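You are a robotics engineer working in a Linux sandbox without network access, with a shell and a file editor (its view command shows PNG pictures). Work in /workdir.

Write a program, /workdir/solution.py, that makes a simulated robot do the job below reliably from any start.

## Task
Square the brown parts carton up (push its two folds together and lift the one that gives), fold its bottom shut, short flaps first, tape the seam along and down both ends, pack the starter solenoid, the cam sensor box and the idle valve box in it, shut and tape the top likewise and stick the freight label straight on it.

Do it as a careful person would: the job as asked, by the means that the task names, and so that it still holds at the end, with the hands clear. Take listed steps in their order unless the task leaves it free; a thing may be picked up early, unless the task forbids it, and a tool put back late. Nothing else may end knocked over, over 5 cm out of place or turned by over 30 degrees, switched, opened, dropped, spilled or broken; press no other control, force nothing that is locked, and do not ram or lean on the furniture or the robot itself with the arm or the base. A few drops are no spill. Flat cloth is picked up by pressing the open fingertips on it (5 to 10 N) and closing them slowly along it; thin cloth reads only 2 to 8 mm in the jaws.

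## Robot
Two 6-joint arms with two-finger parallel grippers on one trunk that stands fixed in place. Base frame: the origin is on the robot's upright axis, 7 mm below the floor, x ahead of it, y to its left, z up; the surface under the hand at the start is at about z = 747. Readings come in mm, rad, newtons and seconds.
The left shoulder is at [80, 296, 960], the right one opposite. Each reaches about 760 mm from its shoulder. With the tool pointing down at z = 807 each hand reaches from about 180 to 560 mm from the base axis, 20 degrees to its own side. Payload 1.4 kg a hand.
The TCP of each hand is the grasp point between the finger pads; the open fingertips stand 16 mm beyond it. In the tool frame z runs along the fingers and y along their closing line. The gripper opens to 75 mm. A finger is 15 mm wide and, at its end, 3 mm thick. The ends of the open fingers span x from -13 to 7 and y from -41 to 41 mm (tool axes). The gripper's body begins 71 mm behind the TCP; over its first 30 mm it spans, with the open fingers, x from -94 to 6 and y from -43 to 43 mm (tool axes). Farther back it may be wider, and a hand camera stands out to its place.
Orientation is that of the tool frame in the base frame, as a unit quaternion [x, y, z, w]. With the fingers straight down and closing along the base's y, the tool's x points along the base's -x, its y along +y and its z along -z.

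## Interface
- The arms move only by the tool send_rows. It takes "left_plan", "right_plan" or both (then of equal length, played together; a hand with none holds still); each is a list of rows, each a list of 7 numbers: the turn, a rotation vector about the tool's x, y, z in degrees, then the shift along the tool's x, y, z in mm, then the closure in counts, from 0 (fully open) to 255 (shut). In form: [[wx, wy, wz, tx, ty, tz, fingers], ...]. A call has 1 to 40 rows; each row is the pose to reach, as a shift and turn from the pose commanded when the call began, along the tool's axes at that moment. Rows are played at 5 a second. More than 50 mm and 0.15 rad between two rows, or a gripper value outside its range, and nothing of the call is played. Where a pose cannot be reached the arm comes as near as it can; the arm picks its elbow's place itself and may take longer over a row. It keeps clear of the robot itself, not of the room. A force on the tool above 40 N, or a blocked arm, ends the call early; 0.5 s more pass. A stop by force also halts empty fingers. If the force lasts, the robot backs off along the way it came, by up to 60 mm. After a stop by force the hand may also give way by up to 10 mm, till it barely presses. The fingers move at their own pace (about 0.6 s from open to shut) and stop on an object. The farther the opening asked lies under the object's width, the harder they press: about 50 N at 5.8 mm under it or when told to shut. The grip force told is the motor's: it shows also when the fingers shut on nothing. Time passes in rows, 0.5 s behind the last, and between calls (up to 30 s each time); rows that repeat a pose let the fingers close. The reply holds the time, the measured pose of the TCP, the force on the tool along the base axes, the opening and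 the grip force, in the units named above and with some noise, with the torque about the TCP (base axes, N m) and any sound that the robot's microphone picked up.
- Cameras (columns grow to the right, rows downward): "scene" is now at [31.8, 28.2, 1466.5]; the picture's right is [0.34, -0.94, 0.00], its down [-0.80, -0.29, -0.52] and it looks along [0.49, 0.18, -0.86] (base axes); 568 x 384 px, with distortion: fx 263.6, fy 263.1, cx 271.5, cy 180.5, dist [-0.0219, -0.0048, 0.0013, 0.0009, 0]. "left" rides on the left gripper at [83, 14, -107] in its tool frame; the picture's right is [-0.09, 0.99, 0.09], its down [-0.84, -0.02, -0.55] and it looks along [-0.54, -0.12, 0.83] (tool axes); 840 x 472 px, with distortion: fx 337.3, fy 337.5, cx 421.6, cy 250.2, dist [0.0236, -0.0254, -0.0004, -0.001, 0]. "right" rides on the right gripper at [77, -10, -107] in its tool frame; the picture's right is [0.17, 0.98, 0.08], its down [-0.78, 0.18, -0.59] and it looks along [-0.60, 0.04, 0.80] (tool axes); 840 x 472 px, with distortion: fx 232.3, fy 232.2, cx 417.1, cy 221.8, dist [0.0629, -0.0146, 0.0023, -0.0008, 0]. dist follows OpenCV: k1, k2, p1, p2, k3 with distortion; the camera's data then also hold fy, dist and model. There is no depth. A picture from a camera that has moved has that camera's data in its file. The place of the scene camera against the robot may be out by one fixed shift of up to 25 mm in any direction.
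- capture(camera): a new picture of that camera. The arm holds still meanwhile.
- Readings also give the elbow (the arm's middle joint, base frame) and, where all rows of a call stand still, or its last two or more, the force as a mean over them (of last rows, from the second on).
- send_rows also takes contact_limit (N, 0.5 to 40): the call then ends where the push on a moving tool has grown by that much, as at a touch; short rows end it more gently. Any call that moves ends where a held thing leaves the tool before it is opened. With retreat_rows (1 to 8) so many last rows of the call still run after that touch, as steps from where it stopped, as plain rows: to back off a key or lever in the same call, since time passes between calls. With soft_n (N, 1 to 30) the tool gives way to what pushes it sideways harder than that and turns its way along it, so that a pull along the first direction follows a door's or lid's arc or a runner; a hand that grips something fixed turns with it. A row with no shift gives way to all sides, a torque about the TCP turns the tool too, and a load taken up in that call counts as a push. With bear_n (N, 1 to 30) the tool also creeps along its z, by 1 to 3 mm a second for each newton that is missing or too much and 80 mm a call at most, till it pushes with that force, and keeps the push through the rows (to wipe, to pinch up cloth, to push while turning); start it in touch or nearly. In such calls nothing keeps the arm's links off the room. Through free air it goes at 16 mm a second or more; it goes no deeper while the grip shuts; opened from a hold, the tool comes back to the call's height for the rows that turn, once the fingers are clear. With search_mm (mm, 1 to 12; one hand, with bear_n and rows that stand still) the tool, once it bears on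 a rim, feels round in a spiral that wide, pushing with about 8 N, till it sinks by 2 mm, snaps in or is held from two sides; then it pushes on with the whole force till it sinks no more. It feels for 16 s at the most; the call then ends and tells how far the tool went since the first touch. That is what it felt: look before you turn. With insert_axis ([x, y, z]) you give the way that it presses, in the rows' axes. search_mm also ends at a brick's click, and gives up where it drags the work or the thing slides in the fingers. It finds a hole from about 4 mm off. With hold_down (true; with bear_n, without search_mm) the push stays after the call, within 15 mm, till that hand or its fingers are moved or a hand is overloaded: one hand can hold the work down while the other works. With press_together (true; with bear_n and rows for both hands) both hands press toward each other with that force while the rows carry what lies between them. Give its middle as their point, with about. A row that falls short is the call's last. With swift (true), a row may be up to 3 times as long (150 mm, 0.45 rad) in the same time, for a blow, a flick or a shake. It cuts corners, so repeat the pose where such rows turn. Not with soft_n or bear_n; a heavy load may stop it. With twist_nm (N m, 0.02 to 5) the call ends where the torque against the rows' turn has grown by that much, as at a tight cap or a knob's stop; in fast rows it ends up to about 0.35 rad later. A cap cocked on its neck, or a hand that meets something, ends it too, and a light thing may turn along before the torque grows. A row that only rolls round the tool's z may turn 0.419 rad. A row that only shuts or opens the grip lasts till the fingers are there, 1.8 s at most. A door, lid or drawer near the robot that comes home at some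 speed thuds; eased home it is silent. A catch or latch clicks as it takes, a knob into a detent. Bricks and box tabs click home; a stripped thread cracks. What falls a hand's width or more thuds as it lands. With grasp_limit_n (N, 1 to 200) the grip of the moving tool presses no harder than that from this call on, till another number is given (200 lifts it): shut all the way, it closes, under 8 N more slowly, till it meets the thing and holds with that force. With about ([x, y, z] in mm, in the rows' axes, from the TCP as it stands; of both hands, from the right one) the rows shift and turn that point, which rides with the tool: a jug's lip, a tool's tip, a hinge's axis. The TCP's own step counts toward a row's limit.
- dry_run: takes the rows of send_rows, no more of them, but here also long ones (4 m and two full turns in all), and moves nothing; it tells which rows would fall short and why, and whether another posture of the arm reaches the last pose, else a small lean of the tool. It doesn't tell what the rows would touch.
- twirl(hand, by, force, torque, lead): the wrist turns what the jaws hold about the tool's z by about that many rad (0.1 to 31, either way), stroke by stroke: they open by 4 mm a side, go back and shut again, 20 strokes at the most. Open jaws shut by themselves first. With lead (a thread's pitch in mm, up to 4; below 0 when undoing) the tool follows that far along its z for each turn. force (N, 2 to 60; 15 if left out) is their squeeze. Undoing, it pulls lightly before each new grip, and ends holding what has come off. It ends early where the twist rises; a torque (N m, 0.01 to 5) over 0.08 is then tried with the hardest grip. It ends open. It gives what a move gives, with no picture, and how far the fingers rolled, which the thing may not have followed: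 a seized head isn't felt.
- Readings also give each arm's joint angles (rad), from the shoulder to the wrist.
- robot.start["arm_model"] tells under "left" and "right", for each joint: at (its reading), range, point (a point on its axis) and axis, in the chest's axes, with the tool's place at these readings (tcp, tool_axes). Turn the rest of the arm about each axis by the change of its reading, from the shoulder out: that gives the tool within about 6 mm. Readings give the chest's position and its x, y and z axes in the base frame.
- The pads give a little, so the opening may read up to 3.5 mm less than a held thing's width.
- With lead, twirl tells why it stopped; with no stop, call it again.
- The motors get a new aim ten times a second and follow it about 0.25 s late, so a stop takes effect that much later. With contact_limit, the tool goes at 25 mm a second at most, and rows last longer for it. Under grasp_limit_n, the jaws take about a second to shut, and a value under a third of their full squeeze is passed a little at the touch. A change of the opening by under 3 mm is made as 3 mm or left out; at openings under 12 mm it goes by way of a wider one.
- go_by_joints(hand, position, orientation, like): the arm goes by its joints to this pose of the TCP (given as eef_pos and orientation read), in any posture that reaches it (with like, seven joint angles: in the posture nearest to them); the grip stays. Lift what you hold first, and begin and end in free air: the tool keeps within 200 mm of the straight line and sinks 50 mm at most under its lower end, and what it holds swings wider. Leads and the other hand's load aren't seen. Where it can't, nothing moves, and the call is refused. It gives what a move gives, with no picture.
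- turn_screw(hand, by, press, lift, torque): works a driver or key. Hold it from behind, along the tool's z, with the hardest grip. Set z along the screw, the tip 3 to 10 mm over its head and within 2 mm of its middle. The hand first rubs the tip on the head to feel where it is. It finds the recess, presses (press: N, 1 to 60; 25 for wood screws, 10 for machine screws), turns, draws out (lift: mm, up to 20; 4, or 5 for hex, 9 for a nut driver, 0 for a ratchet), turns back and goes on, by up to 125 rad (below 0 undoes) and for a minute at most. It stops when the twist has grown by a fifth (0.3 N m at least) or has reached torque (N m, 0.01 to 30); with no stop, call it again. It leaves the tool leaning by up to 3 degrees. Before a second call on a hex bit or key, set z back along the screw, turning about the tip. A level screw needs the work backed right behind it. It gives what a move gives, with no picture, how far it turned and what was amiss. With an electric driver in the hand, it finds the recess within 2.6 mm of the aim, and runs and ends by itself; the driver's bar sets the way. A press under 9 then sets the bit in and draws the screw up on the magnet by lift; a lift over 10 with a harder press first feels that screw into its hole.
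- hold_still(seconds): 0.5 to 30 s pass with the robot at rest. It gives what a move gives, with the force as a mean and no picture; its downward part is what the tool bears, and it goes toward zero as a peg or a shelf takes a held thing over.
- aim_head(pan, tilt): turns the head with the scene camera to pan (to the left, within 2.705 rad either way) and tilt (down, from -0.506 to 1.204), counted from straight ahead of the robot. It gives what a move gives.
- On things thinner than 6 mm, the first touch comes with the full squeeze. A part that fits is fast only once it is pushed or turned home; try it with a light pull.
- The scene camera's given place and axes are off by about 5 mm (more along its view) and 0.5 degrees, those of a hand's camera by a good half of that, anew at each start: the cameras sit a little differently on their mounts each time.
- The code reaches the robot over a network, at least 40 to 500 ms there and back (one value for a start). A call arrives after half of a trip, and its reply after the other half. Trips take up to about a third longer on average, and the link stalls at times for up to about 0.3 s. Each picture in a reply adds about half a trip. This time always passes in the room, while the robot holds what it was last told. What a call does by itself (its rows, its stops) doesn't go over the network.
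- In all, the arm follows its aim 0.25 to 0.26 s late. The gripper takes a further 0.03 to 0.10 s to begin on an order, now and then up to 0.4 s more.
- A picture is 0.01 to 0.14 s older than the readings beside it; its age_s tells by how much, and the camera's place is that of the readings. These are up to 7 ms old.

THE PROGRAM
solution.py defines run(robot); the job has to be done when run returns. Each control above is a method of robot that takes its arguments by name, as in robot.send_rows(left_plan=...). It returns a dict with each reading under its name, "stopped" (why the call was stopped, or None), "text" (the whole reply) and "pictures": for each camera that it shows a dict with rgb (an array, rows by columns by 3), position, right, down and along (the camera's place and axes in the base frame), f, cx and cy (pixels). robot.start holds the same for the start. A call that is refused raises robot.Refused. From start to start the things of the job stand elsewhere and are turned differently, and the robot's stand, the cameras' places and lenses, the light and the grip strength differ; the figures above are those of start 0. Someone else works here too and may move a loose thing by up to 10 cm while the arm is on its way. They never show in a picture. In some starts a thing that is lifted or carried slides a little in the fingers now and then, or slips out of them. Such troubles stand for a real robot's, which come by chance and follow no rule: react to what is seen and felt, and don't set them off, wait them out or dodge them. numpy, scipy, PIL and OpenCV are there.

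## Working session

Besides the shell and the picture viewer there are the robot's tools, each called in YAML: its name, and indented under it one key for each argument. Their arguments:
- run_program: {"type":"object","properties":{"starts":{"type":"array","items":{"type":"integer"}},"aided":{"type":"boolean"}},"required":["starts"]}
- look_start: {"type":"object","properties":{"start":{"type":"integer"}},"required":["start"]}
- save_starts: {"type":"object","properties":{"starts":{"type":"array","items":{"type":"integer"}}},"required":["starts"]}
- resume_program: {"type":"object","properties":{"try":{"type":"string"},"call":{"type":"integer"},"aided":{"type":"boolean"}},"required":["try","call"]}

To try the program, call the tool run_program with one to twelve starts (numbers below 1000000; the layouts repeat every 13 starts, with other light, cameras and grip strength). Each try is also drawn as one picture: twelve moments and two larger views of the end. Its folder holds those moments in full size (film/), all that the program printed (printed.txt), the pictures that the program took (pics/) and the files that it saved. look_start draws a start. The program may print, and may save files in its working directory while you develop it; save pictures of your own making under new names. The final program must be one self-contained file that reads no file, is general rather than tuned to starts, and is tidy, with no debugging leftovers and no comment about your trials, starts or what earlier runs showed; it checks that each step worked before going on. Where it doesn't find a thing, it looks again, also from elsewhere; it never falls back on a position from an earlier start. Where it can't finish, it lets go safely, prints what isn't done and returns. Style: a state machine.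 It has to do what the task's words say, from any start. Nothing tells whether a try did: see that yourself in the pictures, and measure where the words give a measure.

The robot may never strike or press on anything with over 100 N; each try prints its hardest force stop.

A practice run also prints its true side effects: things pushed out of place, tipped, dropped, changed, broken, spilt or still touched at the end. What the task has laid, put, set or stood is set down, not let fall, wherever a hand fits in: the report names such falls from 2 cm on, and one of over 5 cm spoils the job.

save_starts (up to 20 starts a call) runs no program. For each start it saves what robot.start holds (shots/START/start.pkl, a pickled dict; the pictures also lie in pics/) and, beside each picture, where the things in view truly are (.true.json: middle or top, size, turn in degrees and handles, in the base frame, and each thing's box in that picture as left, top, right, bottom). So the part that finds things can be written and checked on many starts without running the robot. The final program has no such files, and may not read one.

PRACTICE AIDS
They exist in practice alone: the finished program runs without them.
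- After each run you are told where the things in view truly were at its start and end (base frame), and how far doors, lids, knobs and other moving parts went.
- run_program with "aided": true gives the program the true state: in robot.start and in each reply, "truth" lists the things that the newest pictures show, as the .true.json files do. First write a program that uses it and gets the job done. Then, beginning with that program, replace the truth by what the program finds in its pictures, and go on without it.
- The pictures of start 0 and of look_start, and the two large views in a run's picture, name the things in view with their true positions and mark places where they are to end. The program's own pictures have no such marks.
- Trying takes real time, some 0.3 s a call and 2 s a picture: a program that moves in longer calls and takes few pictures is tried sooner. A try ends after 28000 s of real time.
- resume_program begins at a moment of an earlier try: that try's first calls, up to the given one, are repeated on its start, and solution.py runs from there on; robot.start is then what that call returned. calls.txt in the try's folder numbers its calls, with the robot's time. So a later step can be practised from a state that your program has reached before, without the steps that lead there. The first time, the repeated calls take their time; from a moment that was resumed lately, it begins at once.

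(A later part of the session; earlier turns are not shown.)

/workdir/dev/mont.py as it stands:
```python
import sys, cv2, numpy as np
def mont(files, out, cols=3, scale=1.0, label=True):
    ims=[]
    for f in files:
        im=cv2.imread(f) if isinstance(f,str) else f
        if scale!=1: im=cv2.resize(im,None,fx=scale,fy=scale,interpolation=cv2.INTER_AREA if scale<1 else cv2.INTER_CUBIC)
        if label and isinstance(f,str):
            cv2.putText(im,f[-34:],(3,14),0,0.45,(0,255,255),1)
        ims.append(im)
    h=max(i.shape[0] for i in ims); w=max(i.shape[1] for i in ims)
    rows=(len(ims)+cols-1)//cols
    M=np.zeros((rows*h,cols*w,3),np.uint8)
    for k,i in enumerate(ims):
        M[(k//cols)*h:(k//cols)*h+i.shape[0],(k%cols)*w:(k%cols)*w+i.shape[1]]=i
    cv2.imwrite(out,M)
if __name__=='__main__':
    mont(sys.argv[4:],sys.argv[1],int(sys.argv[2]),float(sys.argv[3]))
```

```bash
cd /workdir; cat dev/job.py dev/gun.py dev/clamp.py
```

```text
TIP = vec(-1, 0, 16)


def behind_tips(width=0.0):
    balls = hand_balls(width)
    return balls[balls[:, 2] < -5]


def fingertip_way(rig, hand, frames, shapes, direction, spread=50.0, keep=None):
    """Tool poses that carry the shut fingertips with `frames` and leave most room, the carton being `shapes` there.

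    The arm stays on the outer side of the plane `keep`, given as a point and a normal."""
    R = attitudes(direction, spread)
    ways = np.array(frames)[None] @ tip_at(np.zeros(3), R, TIP)[:, None]
    spare = np.minimum(leeway(rig, hand, ways, ("carton", "arm"), 0.0), 30)
    good = np.flatnonzero(spare > 0)
    if not len(good):
        raise Failed(f"the {hand} hand cannot reach the carton")
    for k, boxes in enumerate(shapes):
        spare[good] = np.minimum(spare[good], 4 * box_gap(moved(ways[good, k], behind_tips()), boxes) + 12)
    if keep is not None:
        balls = arm_balls(rig.arms[hand], rig.arms[hand].joints(ways[good])[0], BODY_BALLS)
        spare[good] = np.minimum(spare[good], 2 * ((balls[..., :3] - keep[0]) @ keep[1] - balls[..., 3]).min((1, 2)))
    best = np.argmax(spare + 20 * R[:, :, 2] @ unit(direction))
    log('way', hand, round(spare[best]), R[best][:, 2], R[best][:, 0])
    return ways[best]


def relook(rig, carton, tints, **free):
    maps = [card_map(rig, snap(rig, 'c'), tints)]
    guesses = [carton] + [Carton(carton.K, w, carton.bottom, carton.top) for w in (55, 70, 85) if free.get("square")]
    found, share = max((fit_carton(maps, guess, **free) for guess in guesses), key=lambda fit: fit[1])
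    found, share = fit_carton(maps, found, **free)
    log('seen', I(found.K[:3, 3]), round(heading(found.K[:3, 0])), 'moved', I((found.K - carton.K)[:3, 3]), round(found.square), I(found.bottom), I(found.top), round(share, 2), angles(rig.robot))
    carton.__dict__.update(found.__dict__)
    rig.room["carton"] = carton.boxes()


def flap_pinches(carton, end, sides=range(4)):
    """Tool poses, in the carton's axes, that pinch a flap by its free edge, and the room that each leaves."""
    angles = carton.bottom if end > 0 else carton.top
    G = np.array([hinge(np.eye(4), side, end, carton.square) @ turn(Y, -angles[side])
                  @ pose([0, s * ((WIDTH, LENGTH)[side % 2] / 2 - 34), FLAP - 14], rot(X, lean) @ frame(-UP, face * X))
                  for side in sides for s in np.linspace(-1, 1, 7) for lean in range(-60, 61, 10) for face in (1, -1)])
    room = box_gap(moved(np.stack([G, G @ pose(-45 * UP)], 1), hand_balls(40)), carton.boxes(np.eye(4))).min(1)
    return G[room > 3], room[room > 3]


def carry(rig, carton, goals, end, lift=45.0, hands=HANDS):
    """Pinches a flap and sets the carton down at the handiest of the goals."""
    G, room = flap_pinches(carton, end)
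    back, up, best = pose(-45 * UP), pose(lift * UP), (0,)
    for hand in hands:
        def spare(K):
            return leeway(rig, hand, np.stack([K @ G @ back, K @ G, up @ K @ G], 1), ("carton", "arm"), 40)

        first = np.minimum(spare(carton.K), 3 * room)
        for goal in goals:
            both = np.minimum(first, spare(goal))
            best = max(best, (both.max(), hand, goal, G[np.argmax(both)]), key=lambda b: b[0])
    if not best[0]:
        raise Failed("no flap of the carton is within reach")
    _, hand, goal, G = best
    arm = rig.arms[hand]
    log('carry', hand, round(best[0]), round(heading(goal[:3, 0])), I(G[:3, 3]), G[:3, 2])
    travel(rig, hand, carton.K @ G @ back, closure(40))
    rig.move(speed=80, **{hand: carton.K @ G})
    rig.grip(**{hand: SHUT}); state(rig, 'pinched', [hand])
    rig.move(**{hand: up @ carton.K @ G})
    points = np.concatenate(box_edges(carton.boxes(inv(G))))[::4, 0]
    arm.held, rig.room["carton"] = np.column_stack([points, np.full(len(points), 5.0)]), []
    travel(rig, hand, up @ goal @ G)
    rig.move(speed=60, rest=2, **{hand: goal @ G}); rig.look(); state(rig, 'down', [hand])
    rig.grip(**{hand: closure(40)})
    rig.move(**{hand: goal @ G @ back})
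    carton.K = goal
    arm.held, rig.room["carton"] = arm.held[:0], carton.boxes()
    return hand


def outline_balls(boxes, radius=4.0):
    points = np.concatenate(box_edges(boxes))[::4, 0]
    return np.column_stack([points, np.full(len(points), radius)])


def pinch_room(rig, hand, K, G, lift=45.0):
    ways = np.stack([K @ G @ pose(-45 * UP), K @ G, pose(lift * UP) @ K @ G], 1)
    return leeway(rig, hand, ways, ("carton", "arm"), 40)


def pushed(K, aside, length):
    """Where the lying carton gets when it is pushed along its own axis, `aside` of its middle."""
    swing = math.degrees(length * aside / 94.0 ** 2)
    return pose(K[:3, 3] - length * rot(UP, swing / 2) @ K[:3, 2], rot(UP, swing) @ K[:3, :3])


def nudge(rig, carton, goals):
    """Pushes the lying carton by its near edge to where a flap is easier to pinch. False if nothing is to be won."""
    G, room = flap_pinches(carton, 1)
    ends = {h: np.minimum(3 * room, np.max([pinch_room(rig, h, K, G) for K in goals], 0)) for h in HANDS}
    balls = outline_balls(carton.boxes(np.eye(4)))
    things = [box for name, boxes in rig.room.items() if name not in ("carton", "bench") for box in boxes]
    clear = min(box_gap(moved(carton.K, balls), things), 15)

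    def worth(aside, length):
        K = pushed(carton.K, aside, length)
        if box_gap(moved(np.array([K, pushed(carton.K, aside, length / 2)]), balls), things).min() < clear:
            return -1e3
        return min(32, max(np.minimum(end[end > 5], pinch_room(rig, h, K, G[end > 5])).max(initial=-50)
                           for h, end in ends.items() if (end > 5).any())) - 0.08 * length

    now = worth(0, 0)
    best, aside, length = max((worth(a, n), a, n) for a in (-85, -55, -25, 0) for n in range(12, 90, 12))
    log('nudge', round(now), round(best), aside, length)
    if now > 18 or best < now + 3:
        return False
    edge = apply(hinge(np.eye(4), 1, 1, carton.square), [-14, 0, FLAP + 5])
    edge[0] = np.clip(aside, edge[0] - 90, edge[0] + 90)
    Ks = [pushed(carton.K, aside, n) for n in np.linspace(0, length, 5)]
    points = [apply(Ks[0], edge + 18 * UP)] + [apply(K, edge) for K in Ks] + [apply(Ks[-1], edge + 18 * UP)]
    way = fingertip_way(rig, "left", pose(points), [carton.boxes(K) for K in Ks[:1] + Ks + Ks[-1:]], -UP, 36)
    travel(rig, "left", way[0], SHUT, rest=0)
    rig.move(speed=70, left=[*way[1:-1], *way[-2:]])
    carton.K = Ks[-1]
    rig.room["carton"] = carton.boxes()
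    travel(rig, "left", PARK)
    return True


def flaps_of(carton, end):
    return carton.bottom if end > 0 else carton.top


def without_flap(carton, end, side):
    angles = [None if s == side else a for s, a in enumerate(flaps_of(carton, end))]
    return carton_boxes(carton.K, *((angles, carton.top) if end > 0 else (carton.bottom, angles)))


def rest_angle(fold):
    return 0.6 * fold - 6


def bend(rig, carton, end, sides, folds=(54, 46)):
    """Pinches one of these flaps, twists the carton square by it, and breaks its crease. Gives the side."""
    best = (0,)
    for fold in folds:
        for side in sides:
            half = (WIDTH / 2 - 44, LENGTH / 2 - 19)[side % 2]
            places = np.array([pose([0, s, FLAP - 12], rot(X, lean) @ frame(-UP, face * X)) for face in (1, -1)
                               for s in np.linspace(-half, half, 7) for lean in range(-90, 91, 10)])
            start = flaps_of(carton, end)[side]
            stages = [(carton.square, start)] + [(89, max(angle, start)) for angle in np.linspace(0, fold, 4)]
            ways = np.array([hinge(carton.K, side, end, w) @ turn(Y, -a) for w, a in stages])[None] @ places[:, None]
            own = box_gap(moved(ways[:, 1:], hand_balls(14)), without_flap(carton, end, side)).min(1)
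            own = np.minimum(own, box_gap(moved(ways[:, 0], hand_balls(40)), carton.boxes()))
            for hand in HANDS:
                spare = np.minimum(leeway(rig, hand, ways, ("carton", "arm"), 14), 3 * own)
                best = max(best, (spare.max(), hand, side, fold, ways[np.argmax(spare)]), key=lambda b: b[0])
        if best[0] > 12:
            break
    if not best[0]:
        raise Failed("a flap is out of reach")
    _, hand, side, fold, way = best
    log('bend', hand, side, fold, round(best[0]), way[0][:3, 2])
    back = pose(-45 * UP)
    park(rig, OTHER[hand])
    travel(rig, hand, way[0] @ back, closure(40))
    rig.move(speed=80, **{hand: way[0]})
    rig.grip(**{hand: SHUT}); state(rig, 'pinched', [hand])
    press = (2.8, 5.0)[side % 2]
    rig.move(speed=90, rest=2, **{hand: [pushing(T, -share * press * UP, carton.K[:3, 3])
                                         for T, share in zip(way[1:], (0.35, 0.75, 0.95, 1))]})
    rig.look(hand); state(rig, 'bent', [hand]); snap(rig, 'bent')
    rig.move(speed=120, **{hand: [way[3], blend(way[2], way[3], 0.6)]})
    rig.grip(**{hand: closure(20)})
    rig.move(**{hand: rig.aim(hand) @ back})
    carton.square, flaps_of(carton, end)[side] = 88.0, rest_angle(fold)
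    rig.room["carton"] = carton.boxes()
    park(rig, hand)
    return side


def park(rig, *hands):
    for hand in hands or HANDS:
        if np.abs(rig.joints(hand) - PARK).max() > 0.1:
            travel(rig, hand, PARK)


def tuck(rig, carton, end, side, reach=48.0, fold=160.0):
    """Pushes a bent short flap down with one open finger, then closes the jaws on flap and wall to over-fold it."""
    H, start = hinge(carton.K, side, end, carton.square), flaps_of(carton, end)[side]
    angles = np.r_[start - 22, np.linspace(start, 135, 7)]
    tips = np.array([apply(turn(Y, -a), [3, 0, reach]) for a in angles])
    tips = np.vstack([tips[0] + 45 * UP, tips])
    R = np.array([rot(X, lean) @ frame(-UP, face * X) for lean in range(-30, 31, 6) for face in (1, -1)])
    tools = np.concatenate([tip_at(s * Y + 39 * X, R, TIP) for s in range(-50, 51, 10)])
    ways = H @ pose(tips)[None] @ tools[:, None]
    own = box_gap(moved(ways, hand_balls(75)), without_flap(carton, end, side)).min(1)
    spare = {h: np.minimum(leeway(rig, h, ways, ("carton", "arm"), 75), 3 * own) for h in HANDS}
    hand = max(HANDS, key=lambda h: spare[h].max())
    if spare[hand].max() <= 0:
        raise Failed("a short flap is out of reach")
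    way = ways[np.argmax(spare[hand])]
    log('tuck', hand, side, round(spare[hand].max()), way[0][:3, 2])
    park(rig, OTHER[hand])
    travel(rig, hand, way[0], OPEN, rest=0)
    keys = [pushing(T, -np.interp(a - start, (0, 30), (0, 5)) * UP, apply(H, tip)) for T, a, tip in zip(way[1:], angles, tips[1:])]
    for part in (keys[:4], keys[4:6], keys[6:]):
        rig.move(speed=70, rest=2, **{hand: part}); rig.look(hand); state(rig, 'push', [hand])
    snap(rig, 'push')
    for width in (55, 38, 24):
        depth = math.sqrt(reach ** 2 - min(width - 7, 34) ** 2)
        T = pose(H[:3, :3] @ (vec(3 - width / 2, 0, -depth) - tips[-1] - 39 * X)) @ way[-1]
        rig.move(speed=60, rest=2, grips={hand: closure(width)}, **{hand: pushing(T, -3 * UP)}); rig.look(hand); state(rig, 'shut', [hand])
    rig.move(speed=70, grips={hand: closure(50)}, **{hand: [way[-1], way[-3], pose(70 * UP) @ way[-3]]}); rig.look(hand); state(rig, 'off', [hand])
    flaps_of(carton, end)[side] = 88
    rig.room["carton"] = carton.boxes()
    park(rig, hand)
ROLLER, ROLLER_RADIUS = vec(149, -51, 0), 12.5
GUN_WEIGHT, GUN_MIDDLE = 4.4, vec(22, -5, -3)
GUN_BALLS = np.array([[x, -16, 0, 17] for x in range(-135, -20, 22)]
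                     + [[43.5 + 30 * cosd(a), 10.5 + 30 * sind(a), 0, 28] for a in range(0, 360, 45)]
                     + [[105, -30, 0, 22], [*ROLLER, ROLLER_RADIUS]], float)


def gun_grasp(along, tilt, face):
    """The tool's pose in the gun's axes; with face 1 the hand's camera is on the roller's side."""
    return pose([along, -16, 0], rot(Y, -tilt) @ frame(-UP, -face * Y))


def gun_at(S, along, up, lean):
    """The gun's pose with its roller at a place in the seam's axes S (x the way of travel) and its handle leaning."""
    R = rot(Y, lean) @ np.column_stack([-UP, -X, Y])
    return S @ pose(vec(along, 0, up) - R @ ROLLER, R)


def gun_boxes(A):
    return [(A @ pose([-82, -16, 0]), (134, 24, 40)), (A @ pose([43.5, 10.5, -2]), (109, 109, 54)),
            (A @ pose([125, -35, -2]), (74, 58, 54))]


def gun_way(rig, places, face, tilts):
    """The best grasp that takes the gun from the bench at all these places, and the room that it leaves."""
    choices = [(along, tilt) for along in (-32, -45, -58, -71) for tilt in tilts]
    G = np.array([gun_grasp(along, tilt, face) for along, tilt in choices])
    ways = np.stack([pose(lift * UP) @ A @ G for A in places for lift in (10, 60)], 1)
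    own = box_gap(moved(G, hand_balls(45)), gun_boxes(np.eye(4))[1:])
    spare = np.minimum(leeway(rig, "right", ways, ("gun", "arm"), 50), np.minimum(2.5 * own, 22))
    best = np.argmax(spare + [0.05 * along - 0.05 * abs(tilt) for along, tilt in choices]); log('gun way', choices[best], spare[best])
    return G[best], spare[best]


def lift_gun(rig, A, G):
    travel(rig, "right", pose(60 * UP) @ A @ G, closure(55), rest=0)
    rig.move(speed=80, rest=2, right=A @ G)
    rig.grip(right=SHUT); state(rig, 'gripped', ['right'])
    rig.arms["right"].take(moved(inv(G), GUN_BALLS), GUN_WEIGHT, apply(inv(G), GUN_MIDDLE))
    rig.room["gun"] = []


def drop_gun(rig, B, G):
    rig.move(speed=80, rest=2, right=B @ G)
    rig.grip(right=closure(55))
    rig.move(right=pose(60 * UP) @ B @ G)
    rig.arms["right"].take()
    rig.room["gun"] = gun_boxes(B)


def move_gun(rig, A, B):
    """Moves the gun on the bench from A to B."""
    G, _ = gun_way(rig, [A, B], -1, range(-30, 46, 15))
    lift_gun(rig, A, G)
    rig.move(right=[pushing(pose(15 * UP) @ T @ G, 2.5 * UP, T[:3, 3]) for T in (A, B)])
    drop_gun(rig, B, G)


def seam(rig, carton, end):
    """Axes on the middle of the shut face, x along the seam toward the left."""
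    along = carton.K[:3, 0] * np.sign(carton.K[1, 0])
    return pose(carton.K[:3, 3] + (HEIGHT / 2 + 2) * UP, rot(UP, heading(along)))
def clamp_way(rig, hand, frames, rolls, half):
    """Tool poses that keep the pads' ends on a wall, whose outward normal is the x of `frames`, while it rolls.

    Only the pads grip card, so the closing line stays in the wall's plane; the slant about that line is free."""
    slants, starts = np.arange(-16, 65, 8), np.arange(0, 360, 15)
    R = (rot(X, starts[:, None, None] + rolls[None, :, None]) @ frame(-X, Y)) @ rot(Y, -slants)
    points = np.outer(half + np.r_[16, np.zeros(len(rolls) - 2), 16], X)
    tools = frames[:, None] @ tip_at(points[:, None], R, TIP)
    spare = leeway(rig, hand, tools.reshape(-1, 1, 4, 4), ("carton", "arm"), 0.0).reshape(tools.shape[:3])
    cost = np.exp(-np.clip(spare, -30, 35) / 5) + 1e-6 * (slants - 25) ** 2
    change = np.abs(slants[:, None] - slants)
    change = np.where(change > 20, 1e9, 1e-5 * change ** 2)
    total, before = cost[:, 0], []
    for k in range(1, len(rolls)):
        steps = total[:, None] + change
        before.append(steps.argmin(2))
        total = steps.min(2) + cost[:, k]
    start, last = np.unravel_index(total.argmin(), total.shape)
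    path = [last]
    for links_back in before[::-1]:
        path.insert(0, links_back[start, path[0]])
    steps = np.arange(len(rolls))
    return spare[start, steps, path].min(), tools[start, steps, path], slants[path]


def clamp_plan(rig, carton, goals):
    point, best = vec(0, 0, -20), (0,)
    for goal in goals:
        over = goal[2, 2] * carton.K[2, 2] < 0
        for axis, half in ((X, LENGTH / 2 + 2), (Y, WIDTH / 2 + 4)):
            axis = axis * np.sign(carton.K[1, :3] @ axis)
            K = goal if goal[1, :3] @ axis > 0 else goal @ turn(UP, 180)
            A, B = (pose(apply(T, point), rot(UP, heading(T[:3, :3] @ axis))) for T in (carton.K, K))
            if min(A[1, 0], B[1, 0]) < 0.6:
                continue
            shares = np.r_[0, 0, np.linspace(0, 1, 9), 1, 1] if over else np.r_[0, np.linspace(0, 1, 4), 1]
            frames = np.array([blend(A, B, min(1, 1.6 * s) if over else s) for s in shares])
            if over:
                frames[2:-2, 2, 3] = rig.table + 185
            for angle in (180, -180) if over else (0,):
                ways = {"left": clamp_way(rig, "left", frames, angle * shares, half),
                        "right": clamp_way(rig, "right", frames @ turn(UP, 180), -angle * shares, half)}
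                best = max(best, (min(w[0] for w in ways.values()), K, frames, ways), key=lambda b: b[0])
        if best[0] > 12:
            break
    return best


def clamp(rig, carton, goals, force=10.0):
    """Takes the stiff carton between the hands and slides it, or turns it over, to the handiest of the goals."""
    best = clamp_plan(rig, carton, goals)
    if not best[0]:
        raise Failed("the hands cannot take the carton between them")
    _, K, frames, ways = best
    log('clamp', round(best[0]), I(K[:3, 3]), round(heading(K[:3, 0])), [w[2] for w in ways.values()])
    for hand in HANDS:
        travel(rig, hand, ways[hand][1][0], SHUT, rest=0)

    def key(h, k, f=force):
        T = ways[h][1][k]
        return pushing(T, -f * SIDE[h] * frames[k, :3, 0] + 1.1 * (frames[k, 2, 3] > rig.table + 150) * UP, apply(T, TIP))

    def rep(tag):
        snap(rig, 'cl'); t = rig.robot.truth
        log(tag, *[I(apply(rig.tool(h), TIP) - apply(rig.aim(h), TIP)) + I(rig.force(h)) for h in HANDS], [(k[0], I(t[k]['centre'])) for k in ('carton', 'back wall') if k in rig.robot.fresh])
        return np.linalg.norm(rig.force('left')) > 5
    rig.move(speed=70, **{h: [ways[h][1][1], key(h, 1)] for h in HANDS}); rep('squeezed')
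    for part in ([2], [3, 4], [5, 6], [7, 8], [9, 10], [11]) if len(frames) > 8 else ([2, 3, 4],):
        rig.move(speed=120, **{h: [key(h, k) for k in part] for h in HANDS})
        if not rep(part): return
    rig.move(speed=50, **{h: list(ways[h][1][-2:]) for h in HANDS})
    carton.K = K
    rig.room["carton"] = carton.boxes()
    park(rig)


def upright(rig, x, y, yaw):
    return pose([x, y, rig.table + HEIGHT / 2 + 2], rot(UP, yaw) @ rot(X, 180))
```

```bash
cd /workdir; cat dev/devlib.py dev/fake.py dev/build.py dev/off.py dev/tp.py; for e in 10 12 16 17 18 20 21 24; do echo "#### e$e"; cat dev/e$e.py; done
```

```text
import pickle, base64, copy
np.set_printoptions(precision=1,suppress=True,linewidth=170)
class Spy:
    """counts calls, keeps the newest truth"""
    def __init__(s,robot,n=0):
        s.r=robot; s.n=n; s.start=robot.start; s.Refused=robot.Refused; s.truth={}; s.fresh=set(); s.eat(robot.start); s.pics=[]
    def eat(s,r):
        s.fresh=set()
        for t in r.get('truth') or []:
            k=t['name'].replace('brown parts carton ','').replace('brown parts ',''); s.truth[k]=t; s.fresh.add(k)
    def __getattr__(s,name):
        def f(**k):
            r=getattr(s.r,name)(**k); s.n+=1; s.eat(r)
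            if r.get('stopped'): log('STOP',s.n,r['stopped'])
            if name!='dry_run':
                ex=[l for l in r['text'].split('\n') if not l.startswith(('left_','right_','chest','head pan','clock','taken')) and 'joints allow' not in l]
                if ex: log('NOTE',s.n,ex)
            return r
        return f
def log(*a):
    with open('log.txt','a') as f: print(*a,file=f)
def angles(sp):
    ab=lambda k:''.join(w[0] for w in k.split()[:2])
    c=sp.truth.get('carton') if 'carton' in sp.fresh else None
    w=[(180-sp.truth[k]['now'] if k[0]=='b' else sp.truth[k]['now']) for k in sorted(sp.fresh) if k.endswith('wall')]
    return (f"W={w[-1]:.1f} " if w else '')+' '.join(f"{ab(k)}={sp.truth[k]['now']:.0f}" for k in sorted(sp.fresh,key=lambda k:k.split()[::-1]) if k.endswith('flap') and abs(sp.truth[k]['now'])>1.5)+(f" |{vec(*c['centre']).astype(int)} y{c['yaw']:.0f} t{c['tilt']}" if c else '')
def checkpoint(name,rig,**more):
    r=copy.copy(rig); r.robot=None; r.reading={k:v for k,v in r.reading.items() if k!='pictures'}
    pickle.dump(dict(n=rig.robot.n,rig={**r.__dict__,'arms':{h:a.__dict__ for h,a in r.arms.items()}},more=more,truth=rig.robot.truth),open(f'ck_{name}.pkl','wb')); log('checkpoint',name,rig.robot.n)
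def restore(robot):
    d=pickle.loads(base64.b64decode(CK)); rig=Rig.__new__(Rig); rig.__dict__.update(d['rig']); rig.robot=Spy(robot,d['n']); rig.robot.truth={**d['truth'],**rig.robot.truth}
    for h in HANDS:
        a=Arm.__new__(Arm); a.load=np.zeros(6); a.lead=np.zeros(6); a.take(); a.__dict__.update(d['rig']['arms'][h]); rig.arms[h]=a
    if not getattr(rig,'room',None):
        rig.room=fixtures(rig.table)
        for k,t in rig.robot.truth.items():
            if 'size' in t and 'centre' in t and k not in ('carton','freight label'): rig.room[k]=[(pose(vec(*t['centre'])+[11,-2,2],rot(UP,t['yaw'])),t['size'])]
        rig.room['leaflet']=[(pose([760,-260,850]),(60,420,260))]
    return rig,d['more']
def snap(rig,name,cam='scene'):
    v=rig.look(cam); cv2.imwrite(f's_{rig.robot.n:03d}_{name}.png',v.rgb[...,::-1]); pickle.dump({k:x for k,x in v.__dict__.items() if k!='rgb'},open(f's_{rig.robot.n:03d}_{name}.pkl','wb')); return v
def I(a): return '['+' '.join(str(int(round(x))) for x in a)+']'
def state(rig,tag,hands=HANDS):
    log(rig.robot.n,tag,*[f"{h[0]}{I(rig.tool(h)[:3,3])} d{I((rig.tool(h)-rig.aim(h))[:3,3])} r{I(np.degrees(rotvec(rig.tool(h)[:3,:3]@rig.aim(h)[:3,:3].T)))} F{I(rig.force(h))}"+(f" o{rig.opening(h):.1f}" if 0.4<rig.opening(h)<74 else '') for h in hands],angles(rig.robot))
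def viewpose(rig,hand,target,dist,along=(0,0,-1),floor=None):
    mount=rig.arms[hand].mount[:3,3]; best=None; along=unit(along)
    B=frame(along,[0.3,1,0.1]); q0=rig.joints(hand)
    for t in (0,8,16,24,32,42):
        for a in range(0,360,45) if t else (0,):
            d=B@rot(UP,a)@rot([1,0,0],t)@UP
            for r in range(0,360,15):
                R=frame(d,B[:,1])@rot(UP,r)@rot([0,1,0],17)
                T=pose(target-dist*d-R@mount,R); q,m=rig.arms[hand].joints(T)
                if m>0.08 and apply(T,[0,0,16])[2]>(floor or rig.table+80):
                    s=t-10*min(m,.4)+2*np.abs(q-q0).max()
                    if best is None or s<best[0]: best=(s,T)
    return best[1]
def run(robot):
    import traceback
    try: main(robot)
    except Exception as e: log(' < '.join(f'{f.name}:{f.line[:70]}' for f in traceback.extract_tb(e.__traceback__)[:0:-1]),repr(e))
def overlay(view,solids,scale=2,col=(0,255,255)):
    im=cv2.resize(view.rgb[...,::-1],None,fx=scale,fy=scale,interpolation=cv2.INTER_CUBIC)
    for p in view.project(np.concatenate(solids)[:,0]): cv2.circle(im,tuple(np.round((p+.5)*scale-.5).astype(int).tolist()),0,col,-1)
    return im
def ck(name,rig,carton,tints,**more): checkpoint(name,rig,carton=carton.__dict__,tints=tints,**more)
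def back(robot):
    rig,m=restore(robot); c=Carton(np.eye(4)); c.__dict__.update(m['carton']); return rig,c,m['tints'],m
def true_gun(rig):
    rig.look(); t=rig.robot.truth['red tape gun']; return pose([t['centre'][0]+13,t['centre'][1],rig.table+29],rot(UP,t['yaw']))
"""dry run of solution.py on an ideal robot: catches crashes and unreachable poses"""
import os,pickle,sys
G={'__name__':'s'}; exec(compile(open('/workdir/solution.py').read(),'/workdir/solution.py','exec'),G); globals().update(G)
os.makedirs('/tmp/fake',exist_ok=True); os.chdir('/tmp/fake'); os.system('rm -f *; touch log.txt')
class Fake:
    class Refused(Exception): pass
    def __init__(s):
        d=pickle.loads(base64.b64decode(CK)); s.start=pickle.load(open('/workdir/shots/8/start.pkl','rb')); s.T={h:d['rig']['arms'][h]['command'] for h in HANDS}; s.o={h:75 for h in HANDS}; s.rows=0
    def rep(s,**k):
        r=dict(stopped=None,text='clock',clock=s.rows/5)
        for h in HANDS: r.update({h+'_eef_pos':s.T[h][:3,3],h+'_orientation':Rot.from_matrix(s.T[h][:3,:3]).as_quat(),h+'_ft_force':[0,9,0],h+'_moment':[0,0,0],h+'_opening':s.o[h],h+'_grip_force':0})
        return r
    hold_still=aim_head=rep
    def capture(s,camera): return dict(pictures=s.start['pictures'],text='clock')
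    def send_rows(s,**k):
        for h in HANDS:
            T0=s.T[h]
            for r in k.get(h+'_plan',[]):
                T=T0@small_pose(np.r_[r[3:6],r[:3]]); D=inv(s.T[h])@T
                assert np.linalg.norm(D[:3,3])<50 and np.linalg.norm(rotvec(D[:3,:3]))<.15,'row too long'
                s.T[h]=T; s.o[h]=max(21,75*(1-r[6]/255))
        s.rows+=3+len(k.get('left_plan') or k['right_plan']); return s.rep()
G['state']=lambda *a,**k:None
G['fit_carton']=lambda maps,c,**k:(c,1.0)
f=Fake(); run(f); t=open('log.txt').read(); print('fake:',t.strip()[-700:],f.rows/5,'s')
import sys,base64,os,pickle
# build.py experiment.py [checkpoint.pkl]
parts=[p for p in 'lib0 vis0 rig calib model plan see job gun clamp pack top label find'.split() if os.path.exists(f'/workdir/dev/{p}.py')]
src='\n\n'.join(open(f'/workdir/dev/{p}.py').read() for p in parts+['devlib'])
if len(sys.argv)>2:
    b=open(sys.argv[2],'rb').read(); src+='\nCK=%r\n'%base64.b64encode(b).decode(); print('call',pickle.loads(b)['n'])
open('/workdir/solution.py','w').write(src+'\n\n'+'\n'.join(open(f).read() for f in sys.argv[1].split(',')))
import os
for _f in [p for p in 'lib0 vis0 rig calib model plan see job gun clamp pack top label find devlib'.split() if os.path.exists(f'/workdir/dev/{p}.py')]: exec(compile(open(f'/workdir/dev/{_f}.py').read(),f'/workdir/dev/{_f}.py','exec'))
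import json,glob,sys,os,time
sys.path.insert(0,'/workdir/dev')
from mont import mont
os.system('rm -f /tmp/m.jpg')
def loadpic(f):
    d=json.load(open(f[:-4]+'.json')); d['rgb']=cv2.imread(f)[...,::-1]; return d
def load(f): return View(loadpic(f))
def loadsnap(f):
    v=View.__new__(View); v.__dict__.update(pickle.load(open(f[:-4]+'.pkl','rb'))); v.rgb=cv2.imread(f)[...,::-1].copy(); return v
def loadrig(f):
    global CK
    class R: start={}; Refused=None
    CK=base64.b64encode(open(f,'rb').read()); return restore(R)
def loadck(f):
    rig,m=loadrig(f); c=Carton(np.eye(4)); c.__dict__.update(m['carton']); return rig,c,m['tints'],m
LAY=pickle.load(open('/workdir/dev/lay.pkl','rb'))
def taping(robot):
    rig,c,tints,m=back(robot); G,S=m['G'],m['S']
    if 'fixed' not in m: S=S@turn(UP,-1.5)
    rig.arms["right"].take(moved(inv(G), GUN_BALLS), GUN_WEIGHT, apply(inv(G), GUN_MIDDLE))
    known=set(rig.robot.truth)
    def key(s,z,lean,fs=0,fz=0):
        A=gun_at(S,s,z,lean); return pushing(A@G,S[:3,:3]@vec(fs,0,fz),apply(A,ROLLER))
    def hold(s,z=0,f=16,fs=0):
        P=S@tip_at(vec(s,0,z),rot(Y,52)@frame(-UP,-Y),TIP); return pushing(P,S[:3,:3]@vec(fs,0,-f),apply(P,TIP))
    def rep(tag):
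        rig.look('left'); A=inv(S)@rig.tool('right')@inv(G)
        log(rig.robot.n,tag,I(apply(A,ROLLER)),'lean',round(math.degrees(math.atan2(-A[0,0],-A[2,0]))),'ax',I(57*A[[0,2],2]),'F',I(rig.force('right')@S[:3,:3]+4.4*UP),'L',I(apply(inv(S)@rig.tool('left'),TIP)),angles(rig.robot),[rig.robot.truth[k] for k in rig.robot.fresh-known if 'flap' not in k and 'wall' not in k])
    def go(*K,**k): rig.move(speed=60,rest=2,right=[key(*k) for k in K],**k); rep(K[-1])
    def save(name): ck(name,rig,c,tints,**{**{k:m[k] for k in 'ABG'},'S':S,'fixed':1})
    return rig,c,tints,m,G,S,key,hold,rep,go,save
#### e10
TIP=vec(-1,0,16)
def main(robot):
    rig=Rig(Spy(robot))
    rig.swing(left=PARK,right=PARK); rig.robot.aim_head(pan=-0.1,tilt=1.05); m=calibrate(rig); log({h:(len(x),round(max(x),1)) for h,x in m.items()},rig.table)
    p,sh,card,bench=find_flat_carton(snap(rig,'flat'),rig.table); log(p,sh); checkpoint('cal',rig,p=p,card=card,bench=bench)
    C=pose([*p[:2],rig.table],rot(UP,p[2]))@pose([-115,0,0])   # origin at left fold
    u,v=C[:3,0],C[:3,1]; P=lambda a,b,c:apply(C,[a,b,c])
    def tilt(deg): return frame(rot(v,deg)@-UP,-u)   # + : fingers point toward -u
    rig.swing(grips=dict(left=SHUT,right=SHUT),left=tip_at(P(-12,0,100),tilt(-30)),right=tip_at(P(400,0,100),tilt(0)))
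    rig.move(left=pushing(tip_at(P(-12,0,0),tilt(-33)),-1*UP),right=tip_at(P(402,0,-2),tilt(0)),rest=2)
    def fold(th): return P(230+160*math.cos(math.radians(th))+1,0,160*math.sin(math.radians(th))+3)
    def keys(th,F,down=2):
        a=P(-3,0,0); d=unit(fold(th)-a); s=min(9+th*0.15,18)
        return pushing(tip_at(a,tilt(-min(42,max(33,th-70)))),F*u*(d@u)-down*UP,a),pushing(tip_at(fold(th),tilt(-min(25,max(0,th-30)*0.35)),(0,3+s*0.2,16-s)),-F*d,fold(th))
    def go(*K,left=True):
        k=[keys(*x) for x in K]
        rig.move(speed=80,right=[x[1] for x in k],**(dict(left=[x[0] for x in k]) if left else {}))
    go((2,4),(6,6),(6,24),(10,22),(15,18),(22,13),(30,9)); state(rig,30)
    go((45,6),(60,5),(75,4),(90,4),(100,4),(110,4)); state(rig,110)
    rig.move(left=tip_at(P(-90,0,110),tilt(-42)))
    go((125,4),(140,4),left=False); rig.robot.hold_still(seconds=3)
    go(*[(th,0) for th in (140,125,110,95,80,65)],left=False)
    rig.swing(left=PARK,right=PARK); vw=snap(rig,'sq')
    p,sh=fit_outline([(vw,likeness(vw,card,bench))],lambda p:box_edges(carton_boxes(lying(rig.table,*p),square=p[3])),np.r_[p,90],(20,20,5,10)); state(rig,(p,sh),[])
    checkpoint('sq',rig,p=p,card=card,bench=bench)
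    A=lying(rig.table,*p)@turn(X,-90); u=A[:3,0]
    rig.room['carton']=carton_boxes(A@turn(X,90))
    def rep(tag):
        rig.look(); t=rig.robot.truth
        log(tag,*[I(apply(inv(A)@rig.tool(h),TIP)) for h in HANDS],[t[h+' wall']['centre'][2] if h+' wall' in rig.robot.fresh else None for h in HANDS],I(rig.force('left')),I(rig.force('right')),angles(rig.robot))
    for grip,gam,tw in ((SHUT,30,0),):
        def T(h,up=0,out=0):
            n=SIDE[h]*u; R=frame(n*cosd(gam)-UP*sind(gam),np.cross(n,-UP))@rot(UP,-tw*SIDE[h]); return tip_at(A[:3,3]-(117+out)*n+up*UP,R,TIP)
        for h in HANDS: travel(rig,h,T(h,0,15),grip)
        for up,F in ((0,0),(0,4),(-15,4),(15,4),(0,4)):
            rig.move(speed=40,**{h:pushing(T(h,up),F*SIDE[h]*u,apply(T(h,up),TIP)) for h in HANDS},rest=2); rep((up,F))
        rig.move(speed=60,**{h:[T(h),T(h,0,15)] for h in HANDS})
#### e12
def main(robot):
    rig,m=restore(robot)
    v=rig.look(); d=pickle.loads(base64.b64decode(CK))
    c=Carton(lying(rig.table,394,-124,-95.2,86),86); rig.room['carton']=c.boxes()
    col=lambda p:np.median(chroma(v.sample(p)).reshape(-1,2),0)
    tints=(col(level_grid(340,440,-170,-70,rig.table+164,4)),col(level_grid(300,500,-380,-300,rig.table,4)))
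    relook(rig,c,tints,square=5)
    goals=[pose([440,-110,rig.table+HEIGHT/2+FLAP],rot(UP,y)) for y in (90,105,120,135)]
    for k in range(2):
        if not nudge(rig,c,goals): break
        relook(rig,c,tints,square=5)
    ck('slid',rig,c,tints)
    h=carry(rig,c,goals,1)
    travel(rig,h,PARK); relook(rig,c,tints,square=5); ck('stand',rig,c,tints)
#### e16
def main(robot):
    rig,c,tints,m=back(robot)
    tuck(rig,c,1,0); relook(rig,c,tints,square=3)
    bend(rig,c,1,[2]); relook(rig,c,tints,square=3)
    tuck(rig,c,1,2); relook(rig,c,tints,square=3); ck('short',rig,c,tints)
#### e17
def main(robot):
    rig,c,tints,m=back(robot)
    h=carry(rig,c,[pose([470,-130,c.K[2,3]],rot(UP,100))],1,lift=25); park(rig); relook(rig,c,tints)
    for s in (3,1):
        bend(rig,c,1,[s],(70,62,54)); relook(rig,c,tints,bottom=(0,5,0,5))
    ck('long',rig,c,tints)
    A=true_gun(rig); del rig.room['red tape gun']; rig.room['gun']=gun_boxes(A)
    B=A@pose([-20,0,0])@turn(UP,62)@pose([20,0,0])
    move_gun(rig,A,B); park(rig); B2=true_gun(rig); log(B[:3,3],heading(B[:3,0]),B2[:3,3],heading(B2[:3,0])); snap(rig,'gun')
    ck('turned',rig,c,tints,B=B)
#### e18
def main(robot):
    rig,c,tints,m=back(robot)
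    for s in (3,1):
        bend(rig,c,1,[s],(78,75)); relook(rig,c,tints,bottom=(0,5,0,5))
    A=true_gun(rig); del rig.room['red tape gun']; rig.room['gun']=gun_boxes(A)
    B=pose(A[:3,3]+[-30,-20,0],rot(UP,48))
    move_gun(rig,A,B); park(rig); B2=true_gun(rig); log(B[:3,3],B2[:3,3],heading(B2[:3,0])); snap(rig,'gun')
    if heading(B2[:3,0])<0: B2=B
    G,_=gun_way(rig,[B2],1,(8,)); lift_gun(rig,B2,G); rig.move(right=pose(80*UP)@B2@G,rest=3); state(rig,rig.reading['right_moment'],['right']); snap(rig,'held','right')
    S=seam(rig,c,1)
    travel(rig,'right',gun_at(S,-170,-55,15)@G,rest=3); state(rig,rig.reading['right_moment'],['right'])
    R=rot(Y,52)@frame(-UP,-Y); P=lambda z:S@tip_at(vec(85,0,z),R,TIP)
    travel(rig,'left',P(85),OPEN,rest=0)
    for z,w,f in ((45,75,2),(25,64,8),(0,50,16)):
        rig.move(speed=60,rest=2,grips=dict(left=closure(w)),left=pushing(P(z),-f*UP,apply(P(z),TIP))); rig.look('left'); state(rig,z,['left'])
    snap(rig,'hold'); log(rig.robot.truth['red tape gun'],I((rig.tool('right')@inv(G))[:3,3])); snap(rig,'hold','right'); snap(rig,'hold','left')
    ck('hold',rig,c,tints,A=A,B=B2,G=G,S=S)
#### e20
def main(robot):
    rig,c,tints,m,G,S,key,hold,rep,go,save=taping(robot)
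    rig.move(speed=60,left=[hold(85,6,5),hold(45,6,5),hold(45)]); rep('in')
    go((-160,-55,15),(-129,-55,15),(-129,-55,15,4))
    go((-129,-25,20,4,1),(-129,0,25,3,1))
    go((-127,12,30,1,1),(-120,24,33,1,1))
    go((-95,22,35,1,0)); 
    go((-92,13,35,1,-8)); snap(rig,'top')
    go((-45,13,35,1,-10)); snap(rig,'top'); save('mid')
#### e21
def main(robot):
    rig,c,tints,m,G,S,key,hold,rep,go,save=taping(robot)
    go((0,13,35,1,-10),left=[hold(90,3,10)])
    rig.move(speed=100,left=[hold(100,15,0),hold(170,70,0)]); rep('off')
    travel(rig,'left',viewpose(rig,'left',apply(S,[115,0,-30]),400,(0.0,-0.9,-0.25)),skip=('arm',)); rep('view')
    go((90,13,42,1,-10)); save('end')
    go((108,13,48,1,-4))
    go((127,8,52,0.5,-2))
    go((129,-20,55,0,-1))
    go((126,-55,55,-0.5,-1)); snap(rig,'wall')
    go((128,-62,42,-0.5,-1))
    go((130,-66,30,-0.5,-1))
    go((130,-66,22,-0.5,-3)); snap(rig,'wall'); save('cut')
#### e24
def squeeze_test(rig,c,tints,F,share=0.6):
    S=seam(rig,c,1); C=pose(c.K[:3,3],S[:3,:3]); K0=c.K; E=vec(0,-84,-HEIGHT/2-FLAP)
    ths=np.linspace(0,90,7)
    def M(th): return pose(th/90*vec(-190,-20,0))@C@turn(UP,-15*th/90)@pose(E)@turn(X,th)@pose(-E)
    Ms=[M(t) for t in ths]; ways={}
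    for h in HANDS:
        p=vec(SIDE[h]*117,50,-25); out=vec(SIDE[h]*14,0,0)
        fr=[Ms[0]@pose(p+out)]+[m@pose(p)@turn(X,-(1-share)*t) for m,t in zip(Ms,ths)]; fr+=[fr[-1]@pose(out)]
        ways[h]=fingertip_way(rig,h,fr,[c.boxes(m@inv(C)@K0) for m in Ms[:1]+Ms+Ms[-1:]],-SIDE[h]*X,72)
    def key(h,k,F): return pushing(ways[h][k+1],-F*SIDE[h]*Ms[k][:3,0],apply(ways[h][k+1],TIP))
    def rep(k):
        rig.look(); t=rig.robot.truth; log(ths[k],*[I(apply(inv(Ms[k])@rig.tool(h),TIP)) for h in HANDS],*[I(rig.force(h)@C[:3,:3]) for h in HANDS],angles(rig.robot).split('|')[-1],I(apply(Ms[k],[0,-82,0])))
    for h in HANDS: travel(rig,h,ways[h][0],SHUT)
    def go(ks,F): rig.move(speed=80,rest=2,**{h:[key(h,k,F) for k in ks] for h in HANDS}); rep(ks[-1])
    go([0],0); go([0],F); go([1],F); snap(rig,'a'); go([2,3],F); snap(rig,'b'); go([4,5],F); go([6],F); snap(rig,'c')
    rig.move(speed=80,**{h:list(ways[h][-2:]) for h in HANDS}); rep(6); snap(rig,'d')
def main(robot):
    rig,c,tints,m,G,S,key,hold,rep,go,save=taping(robot)
    go((90,13,45,0,-3),(90,16,45,0,0),(90,125,55)); park(rig,'left')
    travel(rig,'right',pose(50*UP)@m['B']@G); drop_gun(rig,m['B'],G); park(rig)
    c.bottom[:]=90; relook(rig,c,tints); save('taped')
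    squeeze_test(rig,c,tints,10)
```

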